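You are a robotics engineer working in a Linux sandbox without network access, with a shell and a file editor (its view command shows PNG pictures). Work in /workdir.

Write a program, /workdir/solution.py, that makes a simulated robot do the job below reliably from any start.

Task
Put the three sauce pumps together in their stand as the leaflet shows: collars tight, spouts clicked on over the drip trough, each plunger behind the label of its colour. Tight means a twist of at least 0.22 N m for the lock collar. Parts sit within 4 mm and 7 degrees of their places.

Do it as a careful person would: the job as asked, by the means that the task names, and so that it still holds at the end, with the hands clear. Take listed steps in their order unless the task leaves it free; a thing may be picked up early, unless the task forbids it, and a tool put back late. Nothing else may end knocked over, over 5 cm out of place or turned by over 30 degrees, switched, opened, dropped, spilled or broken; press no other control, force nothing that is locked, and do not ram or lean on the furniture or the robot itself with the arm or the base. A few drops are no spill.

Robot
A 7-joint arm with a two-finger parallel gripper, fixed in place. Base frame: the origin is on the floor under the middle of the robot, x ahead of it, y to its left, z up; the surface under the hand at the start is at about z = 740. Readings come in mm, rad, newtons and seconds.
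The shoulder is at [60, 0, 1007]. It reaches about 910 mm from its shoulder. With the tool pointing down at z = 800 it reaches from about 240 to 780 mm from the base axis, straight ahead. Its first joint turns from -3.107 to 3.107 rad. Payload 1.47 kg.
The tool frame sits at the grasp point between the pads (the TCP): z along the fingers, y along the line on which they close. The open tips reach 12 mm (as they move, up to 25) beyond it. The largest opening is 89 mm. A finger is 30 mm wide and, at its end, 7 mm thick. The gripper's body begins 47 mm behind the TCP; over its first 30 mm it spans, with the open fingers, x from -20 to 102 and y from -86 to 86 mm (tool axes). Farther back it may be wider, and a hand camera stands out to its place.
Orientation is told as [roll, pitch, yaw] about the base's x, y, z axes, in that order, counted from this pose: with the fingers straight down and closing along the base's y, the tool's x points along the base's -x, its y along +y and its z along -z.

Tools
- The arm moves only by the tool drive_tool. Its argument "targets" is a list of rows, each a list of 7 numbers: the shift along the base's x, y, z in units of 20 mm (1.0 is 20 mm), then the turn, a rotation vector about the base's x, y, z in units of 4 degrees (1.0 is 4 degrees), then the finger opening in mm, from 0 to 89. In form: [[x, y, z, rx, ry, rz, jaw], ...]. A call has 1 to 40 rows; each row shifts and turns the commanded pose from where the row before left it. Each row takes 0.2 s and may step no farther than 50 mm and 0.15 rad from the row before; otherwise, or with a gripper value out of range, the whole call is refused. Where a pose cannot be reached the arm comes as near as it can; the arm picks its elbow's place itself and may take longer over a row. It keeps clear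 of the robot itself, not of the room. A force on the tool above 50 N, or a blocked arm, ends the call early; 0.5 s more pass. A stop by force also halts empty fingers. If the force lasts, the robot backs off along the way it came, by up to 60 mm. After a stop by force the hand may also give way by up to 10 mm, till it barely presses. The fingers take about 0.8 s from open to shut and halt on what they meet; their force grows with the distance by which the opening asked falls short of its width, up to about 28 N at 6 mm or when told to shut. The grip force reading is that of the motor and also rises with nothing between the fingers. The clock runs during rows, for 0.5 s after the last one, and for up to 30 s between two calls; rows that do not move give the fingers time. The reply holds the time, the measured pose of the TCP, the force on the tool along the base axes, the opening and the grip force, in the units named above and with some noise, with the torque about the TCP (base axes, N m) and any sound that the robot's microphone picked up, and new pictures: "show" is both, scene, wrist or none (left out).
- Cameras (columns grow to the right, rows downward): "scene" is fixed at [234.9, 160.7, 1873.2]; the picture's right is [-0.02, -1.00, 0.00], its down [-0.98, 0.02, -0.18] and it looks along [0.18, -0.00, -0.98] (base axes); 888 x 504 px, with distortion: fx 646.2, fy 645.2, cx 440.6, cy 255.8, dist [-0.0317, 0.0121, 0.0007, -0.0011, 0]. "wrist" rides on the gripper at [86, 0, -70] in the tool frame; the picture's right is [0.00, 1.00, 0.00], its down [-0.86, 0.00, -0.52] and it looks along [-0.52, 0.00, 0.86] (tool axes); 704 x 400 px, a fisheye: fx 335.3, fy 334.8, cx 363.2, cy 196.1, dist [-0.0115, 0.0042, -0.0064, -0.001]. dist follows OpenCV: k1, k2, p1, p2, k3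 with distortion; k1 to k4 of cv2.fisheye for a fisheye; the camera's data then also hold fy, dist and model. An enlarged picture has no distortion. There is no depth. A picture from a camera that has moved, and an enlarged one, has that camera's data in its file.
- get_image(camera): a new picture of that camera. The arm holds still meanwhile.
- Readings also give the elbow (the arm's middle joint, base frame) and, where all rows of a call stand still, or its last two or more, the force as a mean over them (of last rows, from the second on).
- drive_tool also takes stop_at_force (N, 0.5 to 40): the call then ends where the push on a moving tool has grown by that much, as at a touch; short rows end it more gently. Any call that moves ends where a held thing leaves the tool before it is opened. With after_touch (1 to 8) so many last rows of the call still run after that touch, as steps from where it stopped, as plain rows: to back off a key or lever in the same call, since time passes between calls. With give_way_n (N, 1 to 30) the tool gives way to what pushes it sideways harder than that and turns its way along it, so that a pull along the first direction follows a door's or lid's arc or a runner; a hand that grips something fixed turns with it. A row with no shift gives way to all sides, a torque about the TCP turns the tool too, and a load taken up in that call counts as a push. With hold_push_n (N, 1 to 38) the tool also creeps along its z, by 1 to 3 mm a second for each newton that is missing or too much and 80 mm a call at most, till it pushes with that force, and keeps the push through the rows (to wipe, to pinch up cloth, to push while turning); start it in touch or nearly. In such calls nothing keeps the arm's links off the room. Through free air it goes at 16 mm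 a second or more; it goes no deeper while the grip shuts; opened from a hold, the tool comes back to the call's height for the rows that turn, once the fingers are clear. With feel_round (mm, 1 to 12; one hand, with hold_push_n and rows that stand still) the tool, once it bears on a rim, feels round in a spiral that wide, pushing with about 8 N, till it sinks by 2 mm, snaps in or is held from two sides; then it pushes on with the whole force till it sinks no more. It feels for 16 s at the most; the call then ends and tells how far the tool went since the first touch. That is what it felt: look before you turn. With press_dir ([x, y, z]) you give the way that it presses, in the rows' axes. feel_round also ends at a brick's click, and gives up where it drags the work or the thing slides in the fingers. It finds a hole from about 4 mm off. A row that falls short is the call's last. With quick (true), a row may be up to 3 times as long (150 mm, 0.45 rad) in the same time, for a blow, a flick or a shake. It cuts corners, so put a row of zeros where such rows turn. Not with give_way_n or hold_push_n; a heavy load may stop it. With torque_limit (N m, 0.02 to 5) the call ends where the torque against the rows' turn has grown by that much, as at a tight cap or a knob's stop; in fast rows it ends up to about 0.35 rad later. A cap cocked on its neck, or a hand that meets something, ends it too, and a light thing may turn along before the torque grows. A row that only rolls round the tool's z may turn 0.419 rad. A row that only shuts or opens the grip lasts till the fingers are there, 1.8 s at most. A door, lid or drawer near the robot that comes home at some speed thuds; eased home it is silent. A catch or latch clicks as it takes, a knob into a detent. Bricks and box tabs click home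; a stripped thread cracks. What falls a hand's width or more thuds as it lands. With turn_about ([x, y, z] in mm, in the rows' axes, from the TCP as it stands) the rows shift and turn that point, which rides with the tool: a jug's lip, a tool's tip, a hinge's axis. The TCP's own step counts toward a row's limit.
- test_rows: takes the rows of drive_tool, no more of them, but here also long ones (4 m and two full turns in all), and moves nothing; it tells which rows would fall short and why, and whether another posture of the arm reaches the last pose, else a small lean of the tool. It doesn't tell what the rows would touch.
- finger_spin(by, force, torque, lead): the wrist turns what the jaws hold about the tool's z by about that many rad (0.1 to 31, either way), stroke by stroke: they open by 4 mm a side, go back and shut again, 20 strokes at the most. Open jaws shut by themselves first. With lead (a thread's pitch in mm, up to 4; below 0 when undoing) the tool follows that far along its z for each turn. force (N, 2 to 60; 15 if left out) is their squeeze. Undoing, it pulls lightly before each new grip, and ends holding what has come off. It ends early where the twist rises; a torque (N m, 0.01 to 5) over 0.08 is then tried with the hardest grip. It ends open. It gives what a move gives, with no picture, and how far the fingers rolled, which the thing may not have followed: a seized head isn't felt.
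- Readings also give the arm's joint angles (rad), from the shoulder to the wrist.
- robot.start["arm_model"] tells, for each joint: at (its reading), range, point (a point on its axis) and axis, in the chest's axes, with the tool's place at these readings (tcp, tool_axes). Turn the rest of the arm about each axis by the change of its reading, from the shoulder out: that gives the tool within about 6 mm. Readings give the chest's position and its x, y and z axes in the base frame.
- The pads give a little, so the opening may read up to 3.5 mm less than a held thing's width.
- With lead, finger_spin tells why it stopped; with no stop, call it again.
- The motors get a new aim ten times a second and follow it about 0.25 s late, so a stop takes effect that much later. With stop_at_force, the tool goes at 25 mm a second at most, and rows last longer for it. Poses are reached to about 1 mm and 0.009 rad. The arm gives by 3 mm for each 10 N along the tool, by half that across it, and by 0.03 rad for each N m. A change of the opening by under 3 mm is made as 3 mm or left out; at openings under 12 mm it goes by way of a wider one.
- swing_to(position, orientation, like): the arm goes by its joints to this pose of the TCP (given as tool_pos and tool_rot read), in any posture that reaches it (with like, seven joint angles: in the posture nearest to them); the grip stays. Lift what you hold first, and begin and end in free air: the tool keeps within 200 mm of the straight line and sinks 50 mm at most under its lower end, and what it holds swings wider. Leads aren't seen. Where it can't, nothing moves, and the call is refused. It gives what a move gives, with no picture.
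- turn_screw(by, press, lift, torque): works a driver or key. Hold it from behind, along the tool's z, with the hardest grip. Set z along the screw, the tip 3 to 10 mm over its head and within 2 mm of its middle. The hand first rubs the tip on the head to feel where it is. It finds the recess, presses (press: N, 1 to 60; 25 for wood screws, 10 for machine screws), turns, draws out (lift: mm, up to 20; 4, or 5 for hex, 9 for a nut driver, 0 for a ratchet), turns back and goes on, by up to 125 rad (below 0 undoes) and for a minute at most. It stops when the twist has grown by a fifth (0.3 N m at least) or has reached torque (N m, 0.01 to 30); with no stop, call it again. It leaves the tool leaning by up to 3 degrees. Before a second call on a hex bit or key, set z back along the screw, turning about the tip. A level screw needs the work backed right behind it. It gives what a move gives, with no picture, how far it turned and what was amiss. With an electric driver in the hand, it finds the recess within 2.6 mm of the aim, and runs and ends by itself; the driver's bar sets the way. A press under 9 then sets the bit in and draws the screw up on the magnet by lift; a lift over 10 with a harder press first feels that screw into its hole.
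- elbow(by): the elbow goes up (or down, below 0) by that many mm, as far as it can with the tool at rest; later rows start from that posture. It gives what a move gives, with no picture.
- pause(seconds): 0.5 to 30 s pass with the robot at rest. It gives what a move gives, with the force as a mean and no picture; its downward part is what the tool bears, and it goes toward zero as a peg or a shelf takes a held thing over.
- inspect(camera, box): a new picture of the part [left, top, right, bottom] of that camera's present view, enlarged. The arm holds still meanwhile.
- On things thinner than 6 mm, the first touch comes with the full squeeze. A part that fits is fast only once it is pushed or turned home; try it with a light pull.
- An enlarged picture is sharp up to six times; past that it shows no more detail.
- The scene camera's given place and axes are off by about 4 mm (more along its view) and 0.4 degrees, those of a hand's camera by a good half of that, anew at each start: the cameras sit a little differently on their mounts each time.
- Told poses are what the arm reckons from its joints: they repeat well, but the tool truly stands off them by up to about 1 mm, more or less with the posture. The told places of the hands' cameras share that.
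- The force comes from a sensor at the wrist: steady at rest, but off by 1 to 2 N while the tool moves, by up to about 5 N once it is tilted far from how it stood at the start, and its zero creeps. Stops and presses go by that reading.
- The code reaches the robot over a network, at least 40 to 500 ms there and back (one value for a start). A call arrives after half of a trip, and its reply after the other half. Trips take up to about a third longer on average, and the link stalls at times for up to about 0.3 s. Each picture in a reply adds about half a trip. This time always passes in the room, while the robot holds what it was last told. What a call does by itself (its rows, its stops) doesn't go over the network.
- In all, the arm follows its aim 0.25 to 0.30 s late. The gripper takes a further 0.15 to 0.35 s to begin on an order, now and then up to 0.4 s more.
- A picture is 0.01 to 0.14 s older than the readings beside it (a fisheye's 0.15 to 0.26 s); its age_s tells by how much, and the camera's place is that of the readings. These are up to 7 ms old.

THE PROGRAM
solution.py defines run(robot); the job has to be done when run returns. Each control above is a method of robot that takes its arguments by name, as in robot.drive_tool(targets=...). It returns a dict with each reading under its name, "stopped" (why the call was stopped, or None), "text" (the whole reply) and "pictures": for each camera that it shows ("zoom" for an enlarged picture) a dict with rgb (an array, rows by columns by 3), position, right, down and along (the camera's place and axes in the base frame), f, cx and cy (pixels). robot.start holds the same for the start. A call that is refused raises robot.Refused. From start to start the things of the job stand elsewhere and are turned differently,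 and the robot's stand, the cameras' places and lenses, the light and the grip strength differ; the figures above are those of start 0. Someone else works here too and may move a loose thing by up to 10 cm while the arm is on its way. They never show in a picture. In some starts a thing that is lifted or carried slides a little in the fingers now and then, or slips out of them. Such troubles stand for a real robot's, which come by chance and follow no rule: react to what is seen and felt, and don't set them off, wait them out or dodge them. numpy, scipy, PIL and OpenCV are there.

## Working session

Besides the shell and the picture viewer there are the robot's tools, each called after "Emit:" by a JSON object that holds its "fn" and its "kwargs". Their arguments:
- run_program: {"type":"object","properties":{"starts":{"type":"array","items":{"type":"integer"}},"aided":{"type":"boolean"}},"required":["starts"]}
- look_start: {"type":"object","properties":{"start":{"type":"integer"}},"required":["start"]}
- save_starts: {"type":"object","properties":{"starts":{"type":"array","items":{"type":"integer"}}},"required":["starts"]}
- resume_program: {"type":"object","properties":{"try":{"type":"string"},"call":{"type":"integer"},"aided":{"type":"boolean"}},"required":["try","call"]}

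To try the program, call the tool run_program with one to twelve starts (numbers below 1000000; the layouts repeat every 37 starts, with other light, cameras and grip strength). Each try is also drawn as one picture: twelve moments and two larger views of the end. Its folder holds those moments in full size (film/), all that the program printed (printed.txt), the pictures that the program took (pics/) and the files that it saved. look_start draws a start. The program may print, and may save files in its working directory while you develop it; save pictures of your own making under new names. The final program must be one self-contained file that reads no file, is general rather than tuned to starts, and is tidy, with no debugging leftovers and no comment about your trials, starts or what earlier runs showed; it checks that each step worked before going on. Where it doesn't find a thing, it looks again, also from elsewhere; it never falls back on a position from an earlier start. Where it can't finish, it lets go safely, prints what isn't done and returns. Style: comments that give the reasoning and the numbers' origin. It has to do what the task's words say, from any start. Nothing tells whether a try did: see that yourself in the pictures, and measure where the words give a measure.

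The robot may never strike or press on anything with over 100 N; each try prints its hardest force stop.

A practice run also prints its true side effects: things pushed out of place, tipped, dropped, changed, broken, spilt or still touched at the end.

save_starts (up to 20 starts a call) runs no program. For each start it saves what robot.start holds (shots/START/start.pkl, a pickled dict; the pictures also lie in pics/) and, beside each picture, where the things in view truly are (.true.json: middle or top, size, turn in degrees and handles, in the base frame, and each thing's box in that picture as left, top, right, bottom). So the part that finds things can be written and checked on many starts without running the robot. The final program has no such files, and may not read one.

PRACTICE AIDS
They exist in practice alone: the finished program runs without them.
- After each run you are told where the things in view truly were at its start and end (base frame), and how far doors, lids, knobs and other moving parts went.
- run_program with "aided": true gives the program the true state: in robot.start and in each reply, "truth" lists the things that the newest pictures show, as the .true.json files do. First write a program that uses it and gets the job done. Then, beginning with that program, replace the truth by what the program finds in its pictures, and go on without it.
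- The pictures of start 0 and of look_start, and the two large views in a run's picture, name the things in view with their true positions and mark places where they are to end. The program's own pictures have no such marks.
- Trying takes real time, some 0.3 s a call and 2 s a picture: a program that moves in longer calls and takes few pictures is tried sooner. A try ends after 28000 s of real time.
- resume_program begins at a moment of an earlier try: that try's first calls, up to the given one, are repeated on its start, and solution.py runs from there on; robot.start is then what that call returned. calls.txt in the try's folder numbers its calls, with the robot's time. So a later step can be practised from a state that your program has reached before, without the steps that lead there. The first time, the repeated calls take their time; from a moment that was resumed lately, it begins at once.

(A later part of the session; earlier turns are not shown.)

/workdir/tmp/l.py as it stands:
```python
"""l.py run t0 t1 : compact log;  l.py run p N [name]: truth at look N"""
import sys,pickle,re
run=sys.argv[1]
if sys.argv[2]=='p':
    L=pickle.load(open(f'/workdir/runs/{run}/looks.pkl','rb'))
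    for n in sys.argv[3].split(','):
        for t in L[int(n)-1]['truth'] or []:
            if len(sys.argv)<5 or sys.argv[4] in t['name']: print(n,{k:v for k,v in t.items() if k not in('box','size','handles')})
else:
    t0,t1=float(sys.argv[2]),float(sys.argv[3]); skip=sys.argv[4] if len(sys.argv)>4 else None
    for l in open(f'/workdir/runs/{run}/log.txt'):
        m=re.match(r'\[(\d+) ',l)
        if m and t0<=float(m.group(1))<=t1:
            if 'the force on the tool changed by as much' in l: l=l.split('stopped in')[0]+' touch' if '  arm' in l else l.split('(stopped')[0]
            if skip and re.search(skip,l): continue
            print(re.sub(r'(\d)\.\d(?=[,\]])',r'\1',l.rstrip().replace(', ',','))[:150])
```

```bash
cd /workdir; python3 tmp/l.py 021_start271 0 3000 | cut -c1-220 | head -90; cat tmp/p1.py tmp/q5.py tmp/v.py
```

```text
[22 p5] found stand [437,115,759] 0.22 1.28
[22 p5] found leaflet [719,152,875] 0.18 1.15
[42 p8] stand [447,204,740] -5.11 0.61 first [0,-1,1] fix [-0,-2,1] [-0,1,2]
[42 p8] stand [439,115,740] -4.98 0.81 first [0,-2,1] fix [0,-2,1] [-0,0,2]
[42 p8] stand [431,25,740] -4.97 0.63 first [0,-1,0] fix [0,-1,0] [0,0,2]
[42 p8] labels ['red','yellow','brown'] [0.20000000298023224,7.800000190734863,3.5999999046325684]
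[42 p8] found tray [430,-183,772] 0.14 1.16
[42 p8] found mat [425,432,744] 0.14 0.52
[42 p8] found leaflet [721,150,875] 0.11 1.15
[42 p8] found basket [655,-483,785] 0.32 1.02
[42 p8] found jar [501,347,802] 0.08 1.24
[42 p8] found jar [562,522,802] 0.16 1.2
[42 p8] found jar [499,436,802] 0.25 1.04
[42 p8] found lid [352,344,762] 0.11 1.02
[42 p8] found lid [332,519,762] 0.24 0.99
[42 p8] found lid [350,431,762] 0.22 0.93
[42 p8] found drip trough [429,-281,757] 0.02 1.06
[42 p8] found yellow plunger [497,-145,794] 0.27 1.16
[42 p8] found red plunger [497,-83,794] 0.02 1.15
[42 p8] found brown plunger [496,-206,799] 2.97 1.32
[42 p8] found barrel [597,-210,804] 0.23 0.95
[42 p8] found barrel [551,-83,812] 0.02 0.97
[42 p8] found barrel [551,-145,812] 0.13 0.95
[42 p8] found collar [314,-207,755] 0.24 1.04
[42 p8] found collar [315,-144,755] 0.21 1.04
[42 p8] found collar [315,-82,755] 0.27 1.02
[42 p8] found spout [408,-208,777] 0.17 0.88
[42 p8] found spout [408,-81,777] 0.49 0.78
[42 p8] found spout [408,-145,777] 0.41 0.77
[42 p8] plan drip trough [429,-281,757] final [354,122,748] 0.1 cost 5.65 w 40 54.0 lean 0 0 twist 37 62
[79 p9] refined drip trough 0.83 [428,-282,757] [-0,-0,0] 0.14
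[85 p10] refined drip trough 0.86 [428,-282,757] [-0,-0,-0] 0.13
[96 p10] gripped [-0,0,0] 40.0 [0,0,1]
[104 p11] load drip trough 0.73 0.73 [2,-0,0] [-0,-0,-0]
[104 p11] base stand 1.39 [0,0,0] -0.05
[114 p11]   arm [354,121,782] 40.0 [-0,-0,1]  touch
[114 p11] lowered [-0,0,-0] [-0,-0,1]
[118 p12] sits? drip trough 0.79 [0,-0,-1] 0.67 -0.82
[118 p12] plan jar [501,347,802] final [466,23,748] 0.0 cost 1.07 w 56 70.0 lean 0 0 twist -37 -8
[125 p13] refined jar 1.27 [501,347,802] [-0,-0,-0] 0.04
[130 p14] refined jar 1.2 [501,347,802] [0,-0,0] 0.05
[139 p14] gripped [0,-0,0] 55.9 [0,0,0]
[146 p15] load jar 1.16 1.16 [-0,-0,0] [-0,-0,0]
[146 p15] base stand 1.28 [-0,-0,0] 0.03
[157 p15]   arm [466,21,853] 55.9 [-0,-0,0]  touch
[157 p15] lowered [0,-0,-0] [-0,-0,0]
[161 p16] sits? jar 1.12 [-0,-0,-1] 0.2 -0.27
[161 p16] plan jar [499,435,802] final [473,112,748] 0.0 cost 1.12 w 56 70.0 lean 0 0 twist -44 -20
[166 p17] refined jar 1.29 [499,435,802] [0,-0,-0] 0.08
[171 p18] refined jar 1.21 [499,435,802] [-0,0,0] 0.04
[181 p18] gripped [-0,0,0] 55.9 [-0,-0,0]
[187 p19] load jar 1.15 1.15 [0,-0,-0] [-0,-0,-0]
[187 p19] base stand 1.28 [0,0,0] -0.05
[198 p19]   arm [474,111,853] 55.9 [0,0,1]  touch
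[198 p19] lowered [0,-0,0] [0,0,1]
[202 p20] sits? jar 1.09 [0,0,-1] 0.15 -0.41
[202 p20] plan jar [561,521,802] final [481,201,748] 0.0 cost 1.77 w 56 70.0 lean 15 15 twist -53 -31
[208 p21] refined jar 1.01 [561,520,802] [-0,-0,-0] 0.07
[213 p22] refined jar 0.97 [561,520,802] [0,0,0] 0.15
[223 p22] gripped [0,1,0] 55.9 [-0,0,1]
[229 p22]   arm [486,220,915] 46.5 [-0,0,0] stopped in row 12: the held thing left the tool; the commanded pose is []
[229 p22] TROUBLE the jar slipped out of the fingers
[245 p25] sits? jar 0.36 [-1,-1,-0] 0.48 -0.14
[245 p25] found jar [523,339,775] 89.09 1.13
[245 p25] examined [492,220,861] missing [] 50.1
[245 p25] TROUBLE there is no way to take hold of the jar
[264 p28] gone? jar [522,337,775] 0.91
[264 p28] sits? jar 1.11 [-0,-0,-0] 0.42 0.34
[264 p28] sits? jar 1.21 [0,-0,-0] 0.15 -0.41
[264 p28] sits? drip trough 1.15 [-1,0,-0] 0.79 -0.5
[264 p28] sits? jar 0.3 [1,0,-3] 1.41 0.23
[264 p28] found jar [522,337,775] 90.23 0.99
[264 p28] examined [523,339,775] missing [] 55.38
[264 p28] TROUBLE there is no way to take hold of the jar
[285 p31] gone? jar [522,337,775] 0.81
[285 p31] sits? jar 0.0 [0,0,0] 0.0 0.0
[285 p31] sits? jar 1.25 [0,-0,0] 0.23 -0.46
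[285 p31] sits? drip trough 1.01 [-2,-0,-1] 0.28 -0.1
[285 p31] sits? jar 0.37 [3,-0,1] 0.65 0.23
[285 p31] found jar [522,337,775] 88.89 1.07
[285 p31] examined [522,337,775] missing [] 61.28
[285 p31] TROUBLE there is no way to take hold of the jar
[302 p34] gone? jar [522,337,776] 0.89
[302 p34] sits? jar 1.15 [-0,-1,0] 0.66 0.51
[302 p34] sits? jar 1.22 [0,-0,0] 0.17 -0.38
[302 p34] sits? drip trough 1.15 [-1,0,-0] 0.8 -0.52
[302 p34] sits? jar 0.32 [0,1,-4] 2.99 -0.1
[302 p34] found jar [522,337,775] 90.41 0.96
[302 p34] examined [522,337,775] missing [] 137.66
[302 p34] TROUBLE there is no way to take hold of the jar
from lib import *
import time
def job_at(run,n):
    st=int(run.split('start')[1]); d=pickle.load(open(f'/workdir/shots/{st%37}/start.pkl','rb'))
    class R:
        start=d
        class Refused(Exception): pass
    j=Job(R); r=Run(run); j.world=W=r.world(n); W.held=None
    # restore seats
    stand=W.of(STAND)[0]
    for shape,under,places,depth in STEPS:
        for t in W.of(shape):
            if t.seat:
                best=min(((b,p) for b in W.of(under) for p in places),key=lambda bp:norm(apply(bp[0].T,bp[1])-t.T[:3,3]))
                t.seat=Seat(shape,best[0],pose(best[1]),depth,True); t.fast=shape in (COLLAR,SPOUT)
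    j.labels=['red','yellow','brown']; j.planner=Planner(j.arm.chain,W)
    return j
if __name__=='__main__':
  for run,n in (('018_start166',81),('018_start163',82),('018_start174',69)):
    j=job_at(run,n); W=j.world; P=j.planner
    sp=[t for t in W.loose() if t.shape is SPOUT][0]; seat=j.open_seats()[0]
    print(run,sp.middle,seat.T[:3,3],[ (t.name,t.middle.round()) for t in W.of(PLUNGER)])
    G=GRIPS[SPOUT]
    takes=P.stances(sp,sp.T,G); leaves=P.stances(sp,seat.T,G)
    for k,g in enumerate(G):
        def lim(st):
            tool=st.tools[k,0]; b=carried(tool[None],hand_balls(g.jaw(3.5)))[0]; b[FINGER_BALLS:,3]+=3.5
            o=[]
            for t in W.things:
                if t is sp: continue
                r=np.array([s.distance(b[:,:3])-b[:,3] for s in t.solids]); o.append((round(r.min(),1),t.name,int(r.min(0).argmin())))
            return min(o)
        print(k,g.G[:3,3].round(),g.G[:3,2].round(2),g.G[:3,0].round(2),'take',round(takes.costs[k,0],1),round(takes.best(k)[0],1),lim(takes),'leave',round(leaves.costs[k,0],1),round(leaves.best(k)[0],1),lim(leaves))
from p1 import *
# replay examine: run, first look index (3 views), world from look m, place
def ex(run,ns,place,prep=None):
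    j=job_at(run,ns[0]); R=Run(run); LOG['on']=2
    if prep: prep(j)
    calls=[]
    def look_at(p):
        calls.append(p)
        if len(calls)>1: print('   second look at',p.round())
        return [R.view(n) for n in ns]
    j.look_at=look_at
    t=time.process_time(); print('==',run,ns,[s.name for s in j.world.missing()])
    d=j.examine(np.array(place,float)); print('  doubtful',[(s.name,s.middle.round(),round(s.score,2)) for s,_ in d],'cpu',round(time.process_time()-t))
    return j
C=[('020_start234',(43,44,45),(481,200,880)),('020_start228',(16,17,18),(317,263,758)),('020_start228',(21,22,23),(315,266,756)),
   ('020_start231',(82,83,84),(355,-24,758)),('020_start231',(89,90,91),(356,-24,758)),('020_start231',(63,64,65),(370,-199,869)),('020_start233',(37,38,39),(242,325,750))]
if __name__=='__main__':
  for k in sys.argv[1:]:
    j=ex(*C[int(k)])
    if not j.world.missing():
        seats=j.open_seats(); things=[t for t in j.world.loose() if t.shape is seats[0].shape]
        try: j.planner.choose(things,seats)
        except Trouble as e: print('TROUBLE',e)
from lib import *
# usage: v.py run size model(0/1) n n n ...
R=Run(sys.argv[1]); size=int(sys.argv[2]); model=int(sys.argv[3])
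ims=[R.show(int(n),size,model) for n in sys.argv[4:]]
k=max(1,1600//size)
cv2.imwrite('tmp/a.png',vcat([hcat(ims[i:i+k]) for i in range(0,len(ims),k)]))
```

```bash
cd /workdir; python3 tmp/v.py 021_start271 700 1 23 24 25 28; python3 tmp/l.py 021_start267 100 900 'refined|gripped|load|base|lowered|sits' | cut -c1-200 | head -70; cat src/20_shapes.py | sed -n 1,200p
```

```text
[106 p10]   arm [344,315,778] 40.0 [-0,-0,0]  touch
[109 p11] plan jar [317,577,802] final [494,339,748] 0.0 cost 1.01 w 56 70.0 lean 0 0 twist -21 8
[132 p13]   arm [321,571,907] 46.4 [-0,-0,-0] stopped in row 1: the held thing left the tool; the commanded pose is  []
[132 p13] TROUBLE the jar slipped out of the fingers
[142 p16] found jar [433,403,803] 0.0 0
[142 p16] examined [322,571,857] missing [] 42.92
[142 p16] plan jar [280,666,802] final [494,339,748] 0.0 cost 1.51 w 56 70.0 lean 15 15 twist -44 9
[178 p19]   arm [490,337,857] 55.9 [0,0,-0]  touch
[181 p20] plan jar [191,701,802] final [363,464,748] 0.0 cost 1.43 w 56 70.0 lean 15 15 twist -34 -10
[207 p22]   arm [361,464,925] 56.4 [0,0,-1]  touch
[207 p22] TROUBLE a move ended early
[215 p24]   arm [273,591,902] 55.9 [0,0,-1]  touch
[224 p28] gone? jar [276,598,804] 0.14
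[224 p28] found jar [257,630,826] 35.12 1.12
[224 p28] examined [276,598,804] missing [] 70.92
[268 p34] found jar [338,546,794] 112.48 0.94
[268 p34] examined [361,464,925] missing [] 95.85
[268 p34] TROUBLE there is no way to take hold of the jar
[303 p37] gone? jar [339,546,794] 1.01
[303 p37] found jar [339,546,794] 112.86 1.02
[303 p37] examined [338,546,794] missing [] 101.37
[303 p37] TROUBLE there is no way to take hold of the jar
[318 p40] gone? jar [339,545,794] 1.04
[318 p40] found jar [339,546,794] 112.88 1.09
[318 p40] examined [339,546,794] missing [] 107.21
[318 p40] TROUBLE there is no way to take hold of the jar
[333 p43] gone? jar [339,545,794] 1.03
[333 p43] found jar [339,546,794] 112.88 1.09
[333 p43] examined [339,546,794] missing [] 112.56
[333 p43] TROUBLE there is no way to take hold of the jar
[349 p46] gone? jar [339,546,794] 1.04
[349 p46] found jar [338,546,794] 112.86 1.09
[349 p46] examined [339,546,794] missing [] 119.44
[349 p46] TROUBLE there is no way to take hold of the jar
[364 p49] gone? jar [339,546,794] 1.03
[364 p49] found jar [339,546,794] 112.87 1.08
[364 p49] examined [338,546,794] missing [] 191.92
[364 p49] TROUBLE there is no way to take hold of the jar
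[404 p52] gone? jar [339,545,794] 1.04
[404 p52] found jar [339,546,794] 112.89 1.1
[404 p52] examined [339,546,794] missing [] 265.63
[404 p52] TROUBLE there is no way to take hold of the jar
[444 p55] gone? jar [339,545,794] 1.04
[444 p55] found jar [339,546,794] 112.87 1.1
[444 p55] examined [339,546,794] missing [] 345.95
[444 p55] TROUBLE there is no way to take hold of the jar
[484 p58] gone? jar [339,545,794] 1.01
[484 p58] examined [339,546,794] missing ['jar'] 423.71
[484 p58] lead stand [610,139,770] 3.5
[526 p61] gone? spout [613,108,777] 0.71
[526 p61] found spout [613,107,775] 3.52 0.76
[526 p61] examined [610,139,770] missing ['jar'] 640.75
[526 p61] lead stand [404,376,759] 2.0
[568 p64] examined [404,376,759] missing ['jar'] 718.54
[568 p64] lead stand [202,583,744] 2.0
[606 p67] examined [202,583,744] missing ['jar'] 770.43
[650 p72] lead jar [747,14,777] 7.27
[667 p75] examined [747,14,777] missing ['jar'] 840.49
[667 p75] lead jar [100,744,772] 3.95
[710 p78] examined [100,744,772] missing ['jar'] 880.92
[710 p78] lead jar [638,-83,800] 0.86
[757 p81] examined [638,-83,800] missing ['jar'] 922.18
[798 p85] lead jar [759,-56,795] 4.38
[820 p88] examined [759,-56,795] missing ['jar'] 972.5
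[820 p88] lead jar [-4,643,767] 0.58
[864 p91] examined [-4,643,767] missing ['jar'] 1019.78
[864 p91] found jar [723,-8,805] 93.46 0.67
[864 p91] plan jar [259,629,826] final [363,464,748] 0.0 cost 7.7 w 2.5 16.5 lean 38 15 twist -22 82

# ---------------------------------------------------------------------------------------------
# The parts, measured on enlarged pictures. Each has its origin in the middle of its foot, z up
# and x toward the back of the stand, as it will sit there.
# ---------------------------------------------------------------------------------------------

def line(a, b, sign=0, step=2.5):
    """Edge points: place, direction, and sign (1: brighter on the left, seen from above)."""
    a, b = np.asarray(a, float), np.asarray(b, float)
    n = max(1, round(norm(b - a) / step))
    places = a + (np.arange(n)[:, None] + 0.5) / n * (b - a)
    return np.column_stack([places, np.tile([*unit(b - a), sign], (n, 1))])


def ring(radius, z, x=0.0, y=0.0, sign=0, step=2.0, arc=(0, 360)):
    n = max(2, round(rad(arc[1] - arc[0]) * radius / step))
    a = rad(arc[0] + (np.arange(n) + 0.5) / n * (arc[1] - arc[0]))
    c, s, one = np.cos(a), np.sin(a), np.ones(n)
    return np.column_stack([x + radius * c, y + radius * s, z * one, -s, c, 0 * one, sign * one])


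def outline(length, width, z, corner=0.0, x=0.0, y=0.0, sign=0, step=2.5):
    """A level rectangle with rounded corners; sign 1 means that it is brighter inside."""
    edges = []
    for k, (a, b) in enumerate([(length / 2, width / 2), (width / 2, length / 2)] * 2):
        side = line((a, corner - b, z), (a, b - corner, z), sign, step)
        if corner:
            side = np.vstack([side, ring(corner, z, a - corner, b - corner, sign, step, (0, 90))])
        T = pose((x, y, 0), turn(Z, 90 * k))
        places, directions = apply(T, side[:, :3]), side[:, 3:6] @ T[:3, :3].T
        edges.append(np.column_stack([places, directions, side[:, 6]]))
    return np.vstack(edges)


def slim_outline(length, width, z, sign):
    """The outline of something long in y, with more points on its ends: only they place it in y."""
    sides, ends = (outline(length, width, z, 5, sign=sign, step=step) for step in (4.0, 1.3))
    return np.vstack([sides[np.abs(sides[:, 3]) < 0.1], ends[np.abs(ends[:, 3]) > 0.1]])


def uprights(length, width, z, x=0.0, step=2.0):
    return np.vstack([line((x + i * length / 2, j * width / 2, z[0]),
                           (x + i * length / 2, j * width / 2, z[1]), step=step)
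                      for i in (-1, 1) for j in (-1, 1)])


def rod(a, b, radius, far_radius=None):
    """Points along a round piece: place, direction, radius, and how the radius grows."""
    points = line(a, b, step=2.0 if far_radius is None else 0.8)[:, :6]
    slope = 0.0 if far_radius is None else (far_radius - radius) / norm(np.subtract(b, a))
    radii = radius + slope * norm(points[:, :3] - a, axis=1)
    return np.column_stack([points, radii, slope + 0 * radii])


def rounded_rim(radius, z, rounding):
    """A ring of short rods, whose outline is that of a rounded rim from any side."""
    places = [turn(Z, a) @ (radius - rounding, 0, z) for a in range(0, 361, 15)]
    return [(a, b, rounding) for a, b in zip(places, places[1:])]


def bend(x, z, start):
    """The spout's tube on a quarter turn of 12 mm radius about (x, z), as three short rods."""
    angles = rad(start + np.arange(0, 91, 30))
    places = [(x + 12 * np.cos(a), 0, z + 12 * np.sin(a)) for a in angles]
    return [(a, b, 5) for a, b in zip(places, places[1:])]


def spots(x, y, z):
    return np.array(list(itertools.product(*map(np.atleast_1d, (x, y, z)))), float)


class Shape:
    """What a thing looks like and what room it takes.

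    edges: its fixed edges. fine: those that show only from near. skyline: those that show only
    against the background. rods: round pieces, whose outline depends on the viewpoint; if `boxy`,
    they are just its rounded corners. tone, paint: its colour, and points that show it. par: the
    share of its edges that a good picture shows. period: the turn about its z after which it looks
    the same (0 if round). fallen: the other ways in which it can come to rest.
    """

    def __init__(self, name, solids, edges, tone, paint, par, fine=(), skyline=(), rods=(),
                 boxy=False, period=360, fallen=()):
        self.name, self.solids, self.par, self.boxy = name, solids, par, boxy
        self.edges, self.fine, self.skyline = (np.vstack([np.zeros((0, 7)), *e])
                                               for e in (edges, fine, skyline))
        self.tone, self.paint, self.period = tone, paint, period
        self.rods = np.vstack([np.zeros((0, 8)), *(rod(*r) for r in rods)])
        self.skin = np.vstack([s.skin() for s in solids])
        self.middle = (self.skin.min(0) + self.skin.max(0)) / 2
        self.radius = norm(self.skin - self.middle, axis=1).max()
        self.likes = np.array([pose(R=turn(Z, a)) for a in range(0, 360, period or 15)])
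        self.rests = [self.laid(R) for R in [np.eye(3), *fallen]]

    def laid(self, R):
        """The pose so turned that has the middle over the origin and the lowest point at z = 0."""
        return pose((*(-R @ self.middle)[:2], -(self.skin @ R[2]).min()), R)

    def leanings(self):
        """All other ways up, about 22 degrees apart, for a part that leans on something."""
        ups = [rest[2, :3] for rest in self.rests]
        for tilt in np.arange(22.5, 180, 22.5):
            for way in np.linspace(0, 360, 4 * round(4 * np.sin(rad(tilt))), endpoint=False):
                up = turn(Z, way) @ turn(Y, tilt) @ Z
                if (self.likes[:, :3, :3] @ up @ np.transpose(ups)).max() < np.cos(rad(12)):
                    ups.append(up)
        return [self.laid(swing(up, Z)) for up in ups[len(self.rests):]]

    def at(self, T):
        return [s.at(T) for s in self.solids]

    def edges_from(self, eye, near=False):
        axis, along, radius, slope = np.split(self.rods, [3, 6, 7], axis=1)
        ahead = ((eye - axis) * along).sum(1, keepdims=True)
        out = eye - axis - ahead * along
        cos = np.clip((radius + slope * ahead) / (norm(out, axis=1, keepdims=True) + 1e-9), -1, 1)
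        toward, aside = unit(out) * cos, np.cross(along, unit(out)) * np.sqrt(1 - cos ** 2)
        outlines = []
        for side in (toward - aside, toward + aside):
            real = (side * axis > 0)[:, :2].all(1) if self.boxy else np.abs(cos[:, 0]) < 0.9
            outlines.append(np.column_stack([axis + radius * side, unit(along + slope * side),
                                             0 * radius])[real])
        beyond = np.cross(self.skyline[:, 3:6], eye - self.skyline[:, :3])[:, 2] > 0
        fine = [self.fine] if near else []
        edges = np.vstack([self.edges, *fine, self.skyline[beyond], *outlines])
        return edges[:, :3], edges[:, 3:6], edges[:, 6]


TABLE, MAT = 740.0, 8.0                 # the table's height and the thickness of its two mats
PITCH = 90.0                            # between the stand's three bays
BAYS = (PITCH, 0.0, -PITCH)
LABELS = [spots([-39.6, -31.4], y + np.linspace(-33, 33, 6), 38) for y in BAYS]
STAND = Shape(
    "stand",
    [box((-113, 113), (-140, 140), (0, 9))]
    + [box(x, (-134.5, 134.5), (0, 38)) for x in ((-41.5, -29.7), (99.7, 111.5))]
    + [box((-41.5, 111.5), (k * a, k * b), (0, 38))
       for a, b in ((32.2, 57.8), (122.2, 134.5)) for k in (-1, 1)],
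    [outline(11, 76, 38, x=-35.5, y=y) for y in BAYS]
    + [outline(153, 269, 38, x=35)] + [outline(129.4, 64.4, 38, x=35, y=y) for y in BAYS],
    "coloured", np.vstack(LABELS), 0.65)
SLAT = 8.08                             # between the slats of the trough's grate
TROUGH = Shape(
    "drip trough",
    [box((-20, 20), (-125, 125), (0, 20))],
    [slim_outline(40, 250, 0, -1)]
    + [line((-12, y + 2.1 * k, 20), (12, y + 2.1 * k, 20), -k, step=12)
       for y in SLAT * (np.arange(30) - 14.5) for k in (-1, 1)],
    "dark", spots([-13, 13], [-120, -112, -60, 0, 60, 112, 120], 15), 0.84, period=180,
    skyline=[slim_outline(40, 250, 19.7, -1)],
    fine=[slim_outline(39.4, 249.4, 20, 1)],
    fallen=[turn(Y, 90), turn(Y, 180)])
JAR = Shape(
    "jar",
    [box((-60, 60), (y - 1.25, y + 1.25), (0, 110)) for y in (-26.75, 26.75)]
    + [box((x - 1.25, x + 1.25), (-28, 28), (0, 110)) for x in (-58.75, 58.75)]
    + [box((-60, 60), (-28, 28), (0, 3))],
    [outline(120, 56, 110, 7, sign=1), outline(115, 51, 110, 4.5, sign=-1), outline(120, 56, 0, 7)],
    "pale", spots([-48, -16, 16, 48], [-18, 18], [15, 100]), 0.75, period=180, boxy=True,
    rods=[((x, y, 4), (x, y, 106), 7) for x in (-53, 53) for y in (-21, 21)],
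    fallen=[turn(X, 90), turn(Y, 90), turn(X, 180)])
NECK, PORT = 18.0, -40.0                # where they are along the lid
LID = Shape(
    "lid",
    [box((-62, 62), (-30, 30), (8, 16)), box((-57, 57), (-25, 25), (0, 8)),
     cylinder((NECK, 0, 16), (NECK, 0, 27), 16), box((PORT - 5, PORT + 5), (-5, 5), (16, 25))],
    [ring(15.7, 27, NECK, sign=1), ring(13.4, 27, NECK, sign=-1), outline(124, 60, 8.7, 8, sign=-1),
     outline(10, 10, 16, x=PORT, sign=-1, step=1.5), ring(13, 0, NECK)],
    "dark", spots([-55, -25, 0, 25, 55], [-24, 24], 12), 0.78,
    skyline=[outline(124, 60, 15.3, 8, sign=-1)],
    fine=[outline(122.6, 58.6, 16, 7.3, sign=1), outline(10, 10, 24, x=PORT, step=1.5),
          uprights(10, 10, (16.5, 23.5), PORT, 1.5)],
    fallen=[turn(Y, 182)])
BARREL = Shape(
    "barrel",
    [cylinder((0, 0, 22), (0, 0, 129), 12), cylinder((0, 0, 113), (0, 0, 116), 16),
     cylinder((0, 0, 17), (0, 0, 22), 8), cylinder((0, 0, 0), (0, 0, 17), 4.3)],
    [ring(12, 129, step=1.5), ring(7.2, 129, sign=-1, step=1.2), ring(16, 116),
     ring(16, 113, step=3), ring(4.3, 0, step=0.8)],
    "pale", np.vstack([ring(10, 127, step=7)[:, :3], ring(8, 100, step=12)[:, :3]]), 0.83, period=0,
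    rods=[((0, 0, 24), (0, 0, 112), 12), ((0, 0, 117), (0, 0, 128), 12),
          ((0, 0, 1), (0, 0, 11), 4.3), ((0, 0, 13), (0, 0, 21.5), 5, 11.3)],
    fallen=[turn(Y, 87.5)])
COLLAR = Shape(
    "collar",
    [cylinder((0, 0, 0), (0, 0, 16), 22.8)],
    [ring(22.3, 16), ring(13.2, 16, step=1.0), ring(22.3, 0)],
    "pale", ring(18, 15, step=8)[:, :3], 0.88, period=0, rods=[((0, 0, 1), (0, 0, 15), 22.5)],
    fallen=[turn(Y, 90), turn(Y, 180)])
SPOUT = Shape(
    "spout",
    [box((-10, 10), (-10, 10), (0, 28)), cylinder((0, 0, 28), (0, 0, 52), 5),
     cylinder((-2, 0, 54), (-72, 0, 54), 5), cylinder((-74, 0, 38), (-74, 0, 52), 5)],
    [outline(20, 20, 28, step=1.3), outline(20, 20, 0), uprights(20, 20, (1, 27))],
    "pale", np.vstack([spots([-7, 7], [-7, 7], [8, 25]), spots([-15, -30, -45, -60], 0, 54)]), 0.85,
    rods=[((0, 0, 30), (0, 0, 42), 5), *bend(-12, 42, 0), ((-12, 0, 54), (-62, 0, 54), 5),
          *bend(-62, 42, 90), ((-74, 0, 38), (-74, 0, 42), 5)],
    fallen=[turn(Y, -29), turn(X, 93), turn(X, -93)])
PLUNGER = Shape(
```

View /workdir/tmp/a.png

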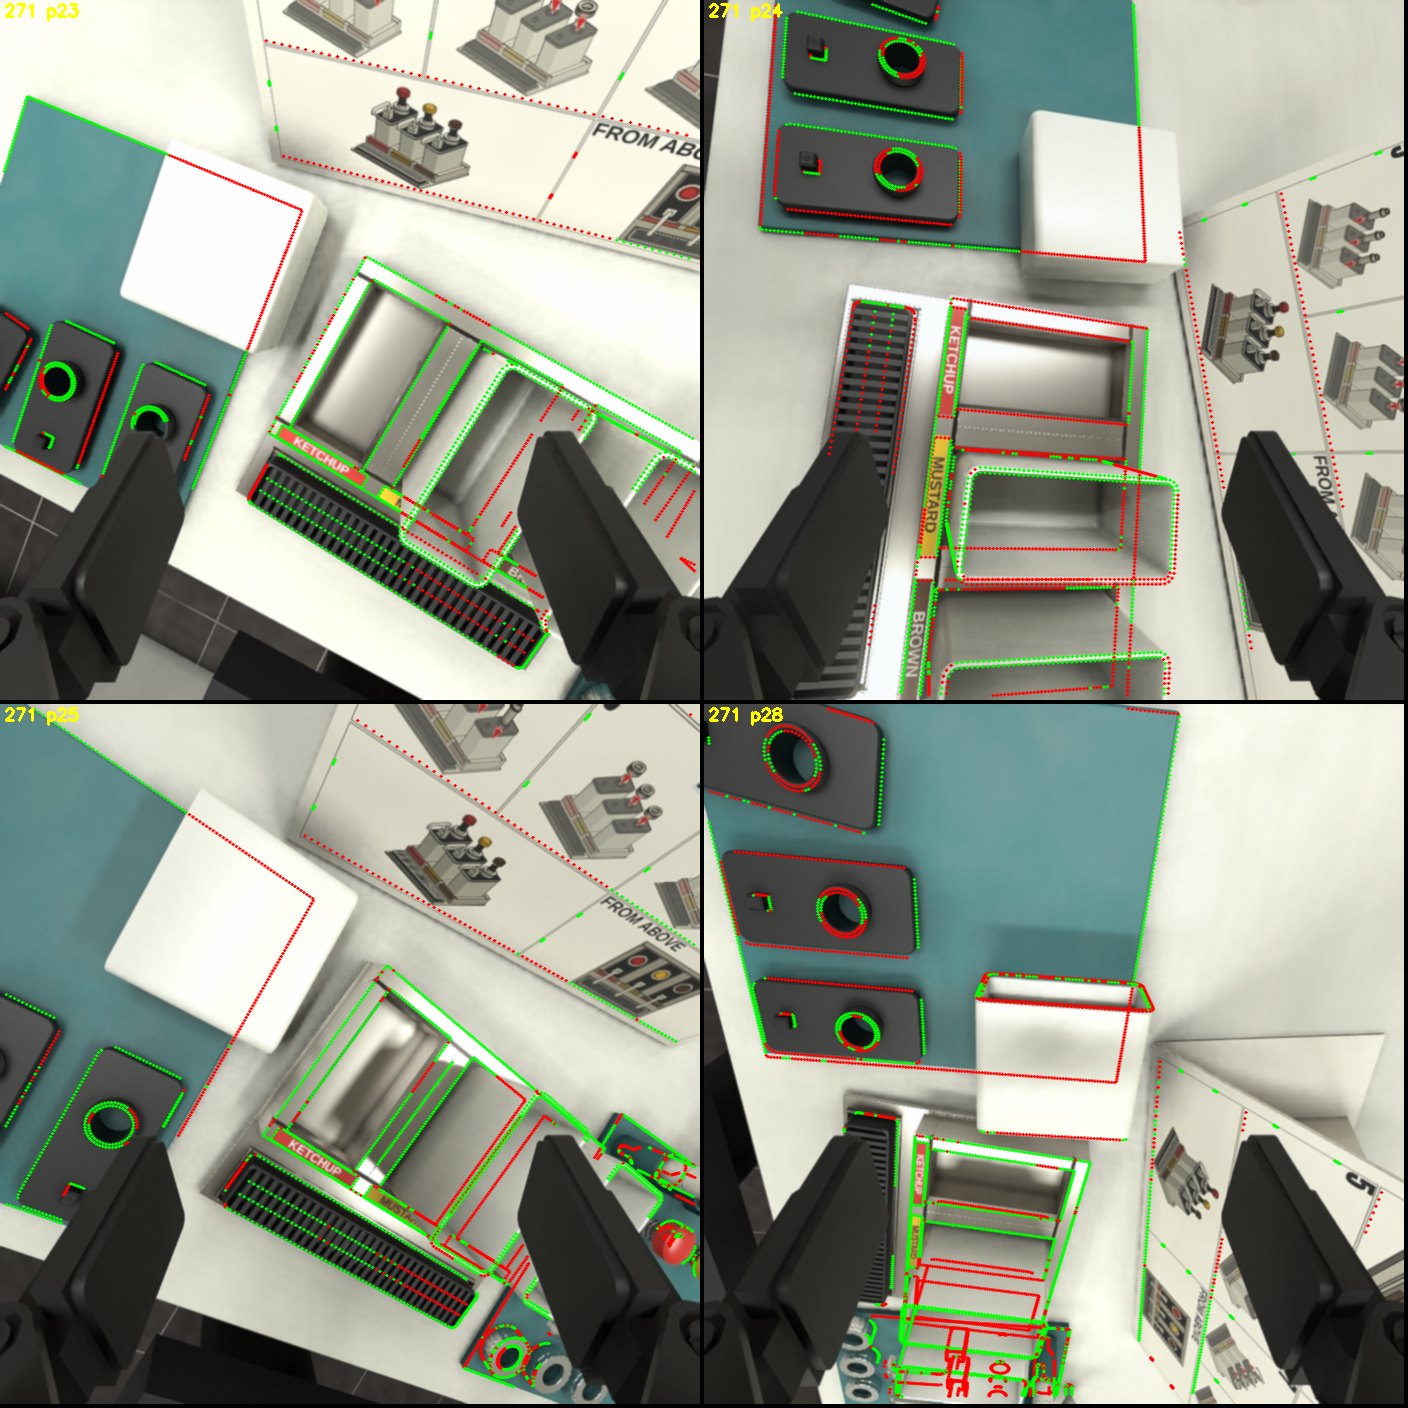

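```bash
cd /workdir; python3 tmp/v.py 021_start267 530 1 13 14 15 16 19 22 23 24 27; python3 tmp/l.py 021_start267 109 270  | cut -c1-200 | head -70
```

```text
[109 p11] sits? drip trough 0.74 [-0,-0,-1] 0.51 -0.23
[109 p11] plan jar [317,577,802] final [494,339,748] 0.0 cost 1.01 w 56 70.0 lean 0 0 twist -21 8
[116 p12] refined jar 1.26 [317,576,802] [-0,-0,0] 0.07
[120 p13] refined jar 1.23 [316,576,803] [-0,0,0] 0.11
[129 p13] gripped [-0,0,-0] 55.9 [0,0,-0]
[132 p13]   arm [321,571,907] 46.4 [-0,-0,-0] stopped in row 1: the held thing left the tool; the commanded pose is  []
[132 p13] TROUBLE the jar slipped out of the fingers
[142 p16] sits? jar 0.4 [-0,0,0] 2.09 -0.5
[142 p16] sits? jar 0.79 [1,2,0] 2.24 0.57
[142 p16] found jar [433,403,803] 0.0 0
[142 p16] examined [322,571,857] missing [] 42.92
[142 p16] plan jar [280,666,802] final [494,339,748] 0.0 cost 1.51 w 56 70.0 lean 15 15 twist -44 9
[145 p17] refined jar 1.05 [280,666,802] [0,-0,0] 0.03
[150 p18] refined jar 1.11 [280,666,802] [-0,0,0] 0.07
[158 p18] gripped [0,-0,0] 55.9 [0,-0,0]
[165 p19] load jar 1.02 1.02 [-0,0,0] [-0,0,-0]
[165 p19] base stand 1.25 [-1,0,-0] 0.12
[178 p19]   arm [490,337,857] 55.9 [0,0,-0]  touch
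[178 p19] lowered [0,0,0] [0,0,-0]
[181 p20] sits? jar 1.17 [0,0,-0] 0.41 -0.09
[181 p20] plan jar [191,701,802] final [363,464,748] 0.0 cost 1.43 w 56 70.0 lean 15 15 twist -34 -10
[187 p21] refined jar 1.03 [191,700,802] [0,-0,-0] 0.12
[191 p22] refined jar 1.04 [191,700,802] [-0,0,0] 0.19
[200 p22] gripped [-0,0,0] 55.9 [0,0,0]
[207 p22]   arm [361,464,925] 56.4 [0,0,-1]  touch
[207 p22] TROUBLE a move ended early
[211 p23] load jar 0.24 0.92 [6,0,-15] [-0,3,0]
[212 p24] load jar 0.94 0.94 [1,-0,1] [0,0,-0]
[215 p24]   arm [273,591,902] 55.9 [0,0,-1]  touch
[224 p28] gone? jar [276,598,804] 0.14
[224 p28] sits? jar 0.0 [0,0,0] 0.0 0.0
[224 p28] sits? drip trough 1.17 [0,-0,-1] 0.52 -0.5
[224 p28] sits? jar 0.0 [0,0,0] 0.0 0.0
[224 p28] sits? jar 0.35 [3,0,0] 2.1 1.06
[224 p28] found jar [257,630,826] 35.12 1.12
[224 p28] examined [276,598,804] missing [] 70.92
[260 p31] sits? jar 1.16 [0,-0,-0] 0.39 -0.07
[260 p31] sits? drip trough 1.06 [0,-0,-2] 0.53 -0.51
[260 p31] sits? jar 0.34 [0,1,-5] 1.83 0.06
[268 p34] sits? jar 0.41 [0,-4,-0] 2.14 0.01
[268 p34] sits? jar 0.34 [-1,-1,1] 4.02 -1.23
[268 p34] sits? jar 0.34 [0,1,-5] 1.83 0.06
[268 p34] found jar [338,546,794] 112.48 0.94
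[268 p34] examined [361,464,925] missing [] 95.85
[268 p34] TROUBLE there is no way to take hold of the jar
```

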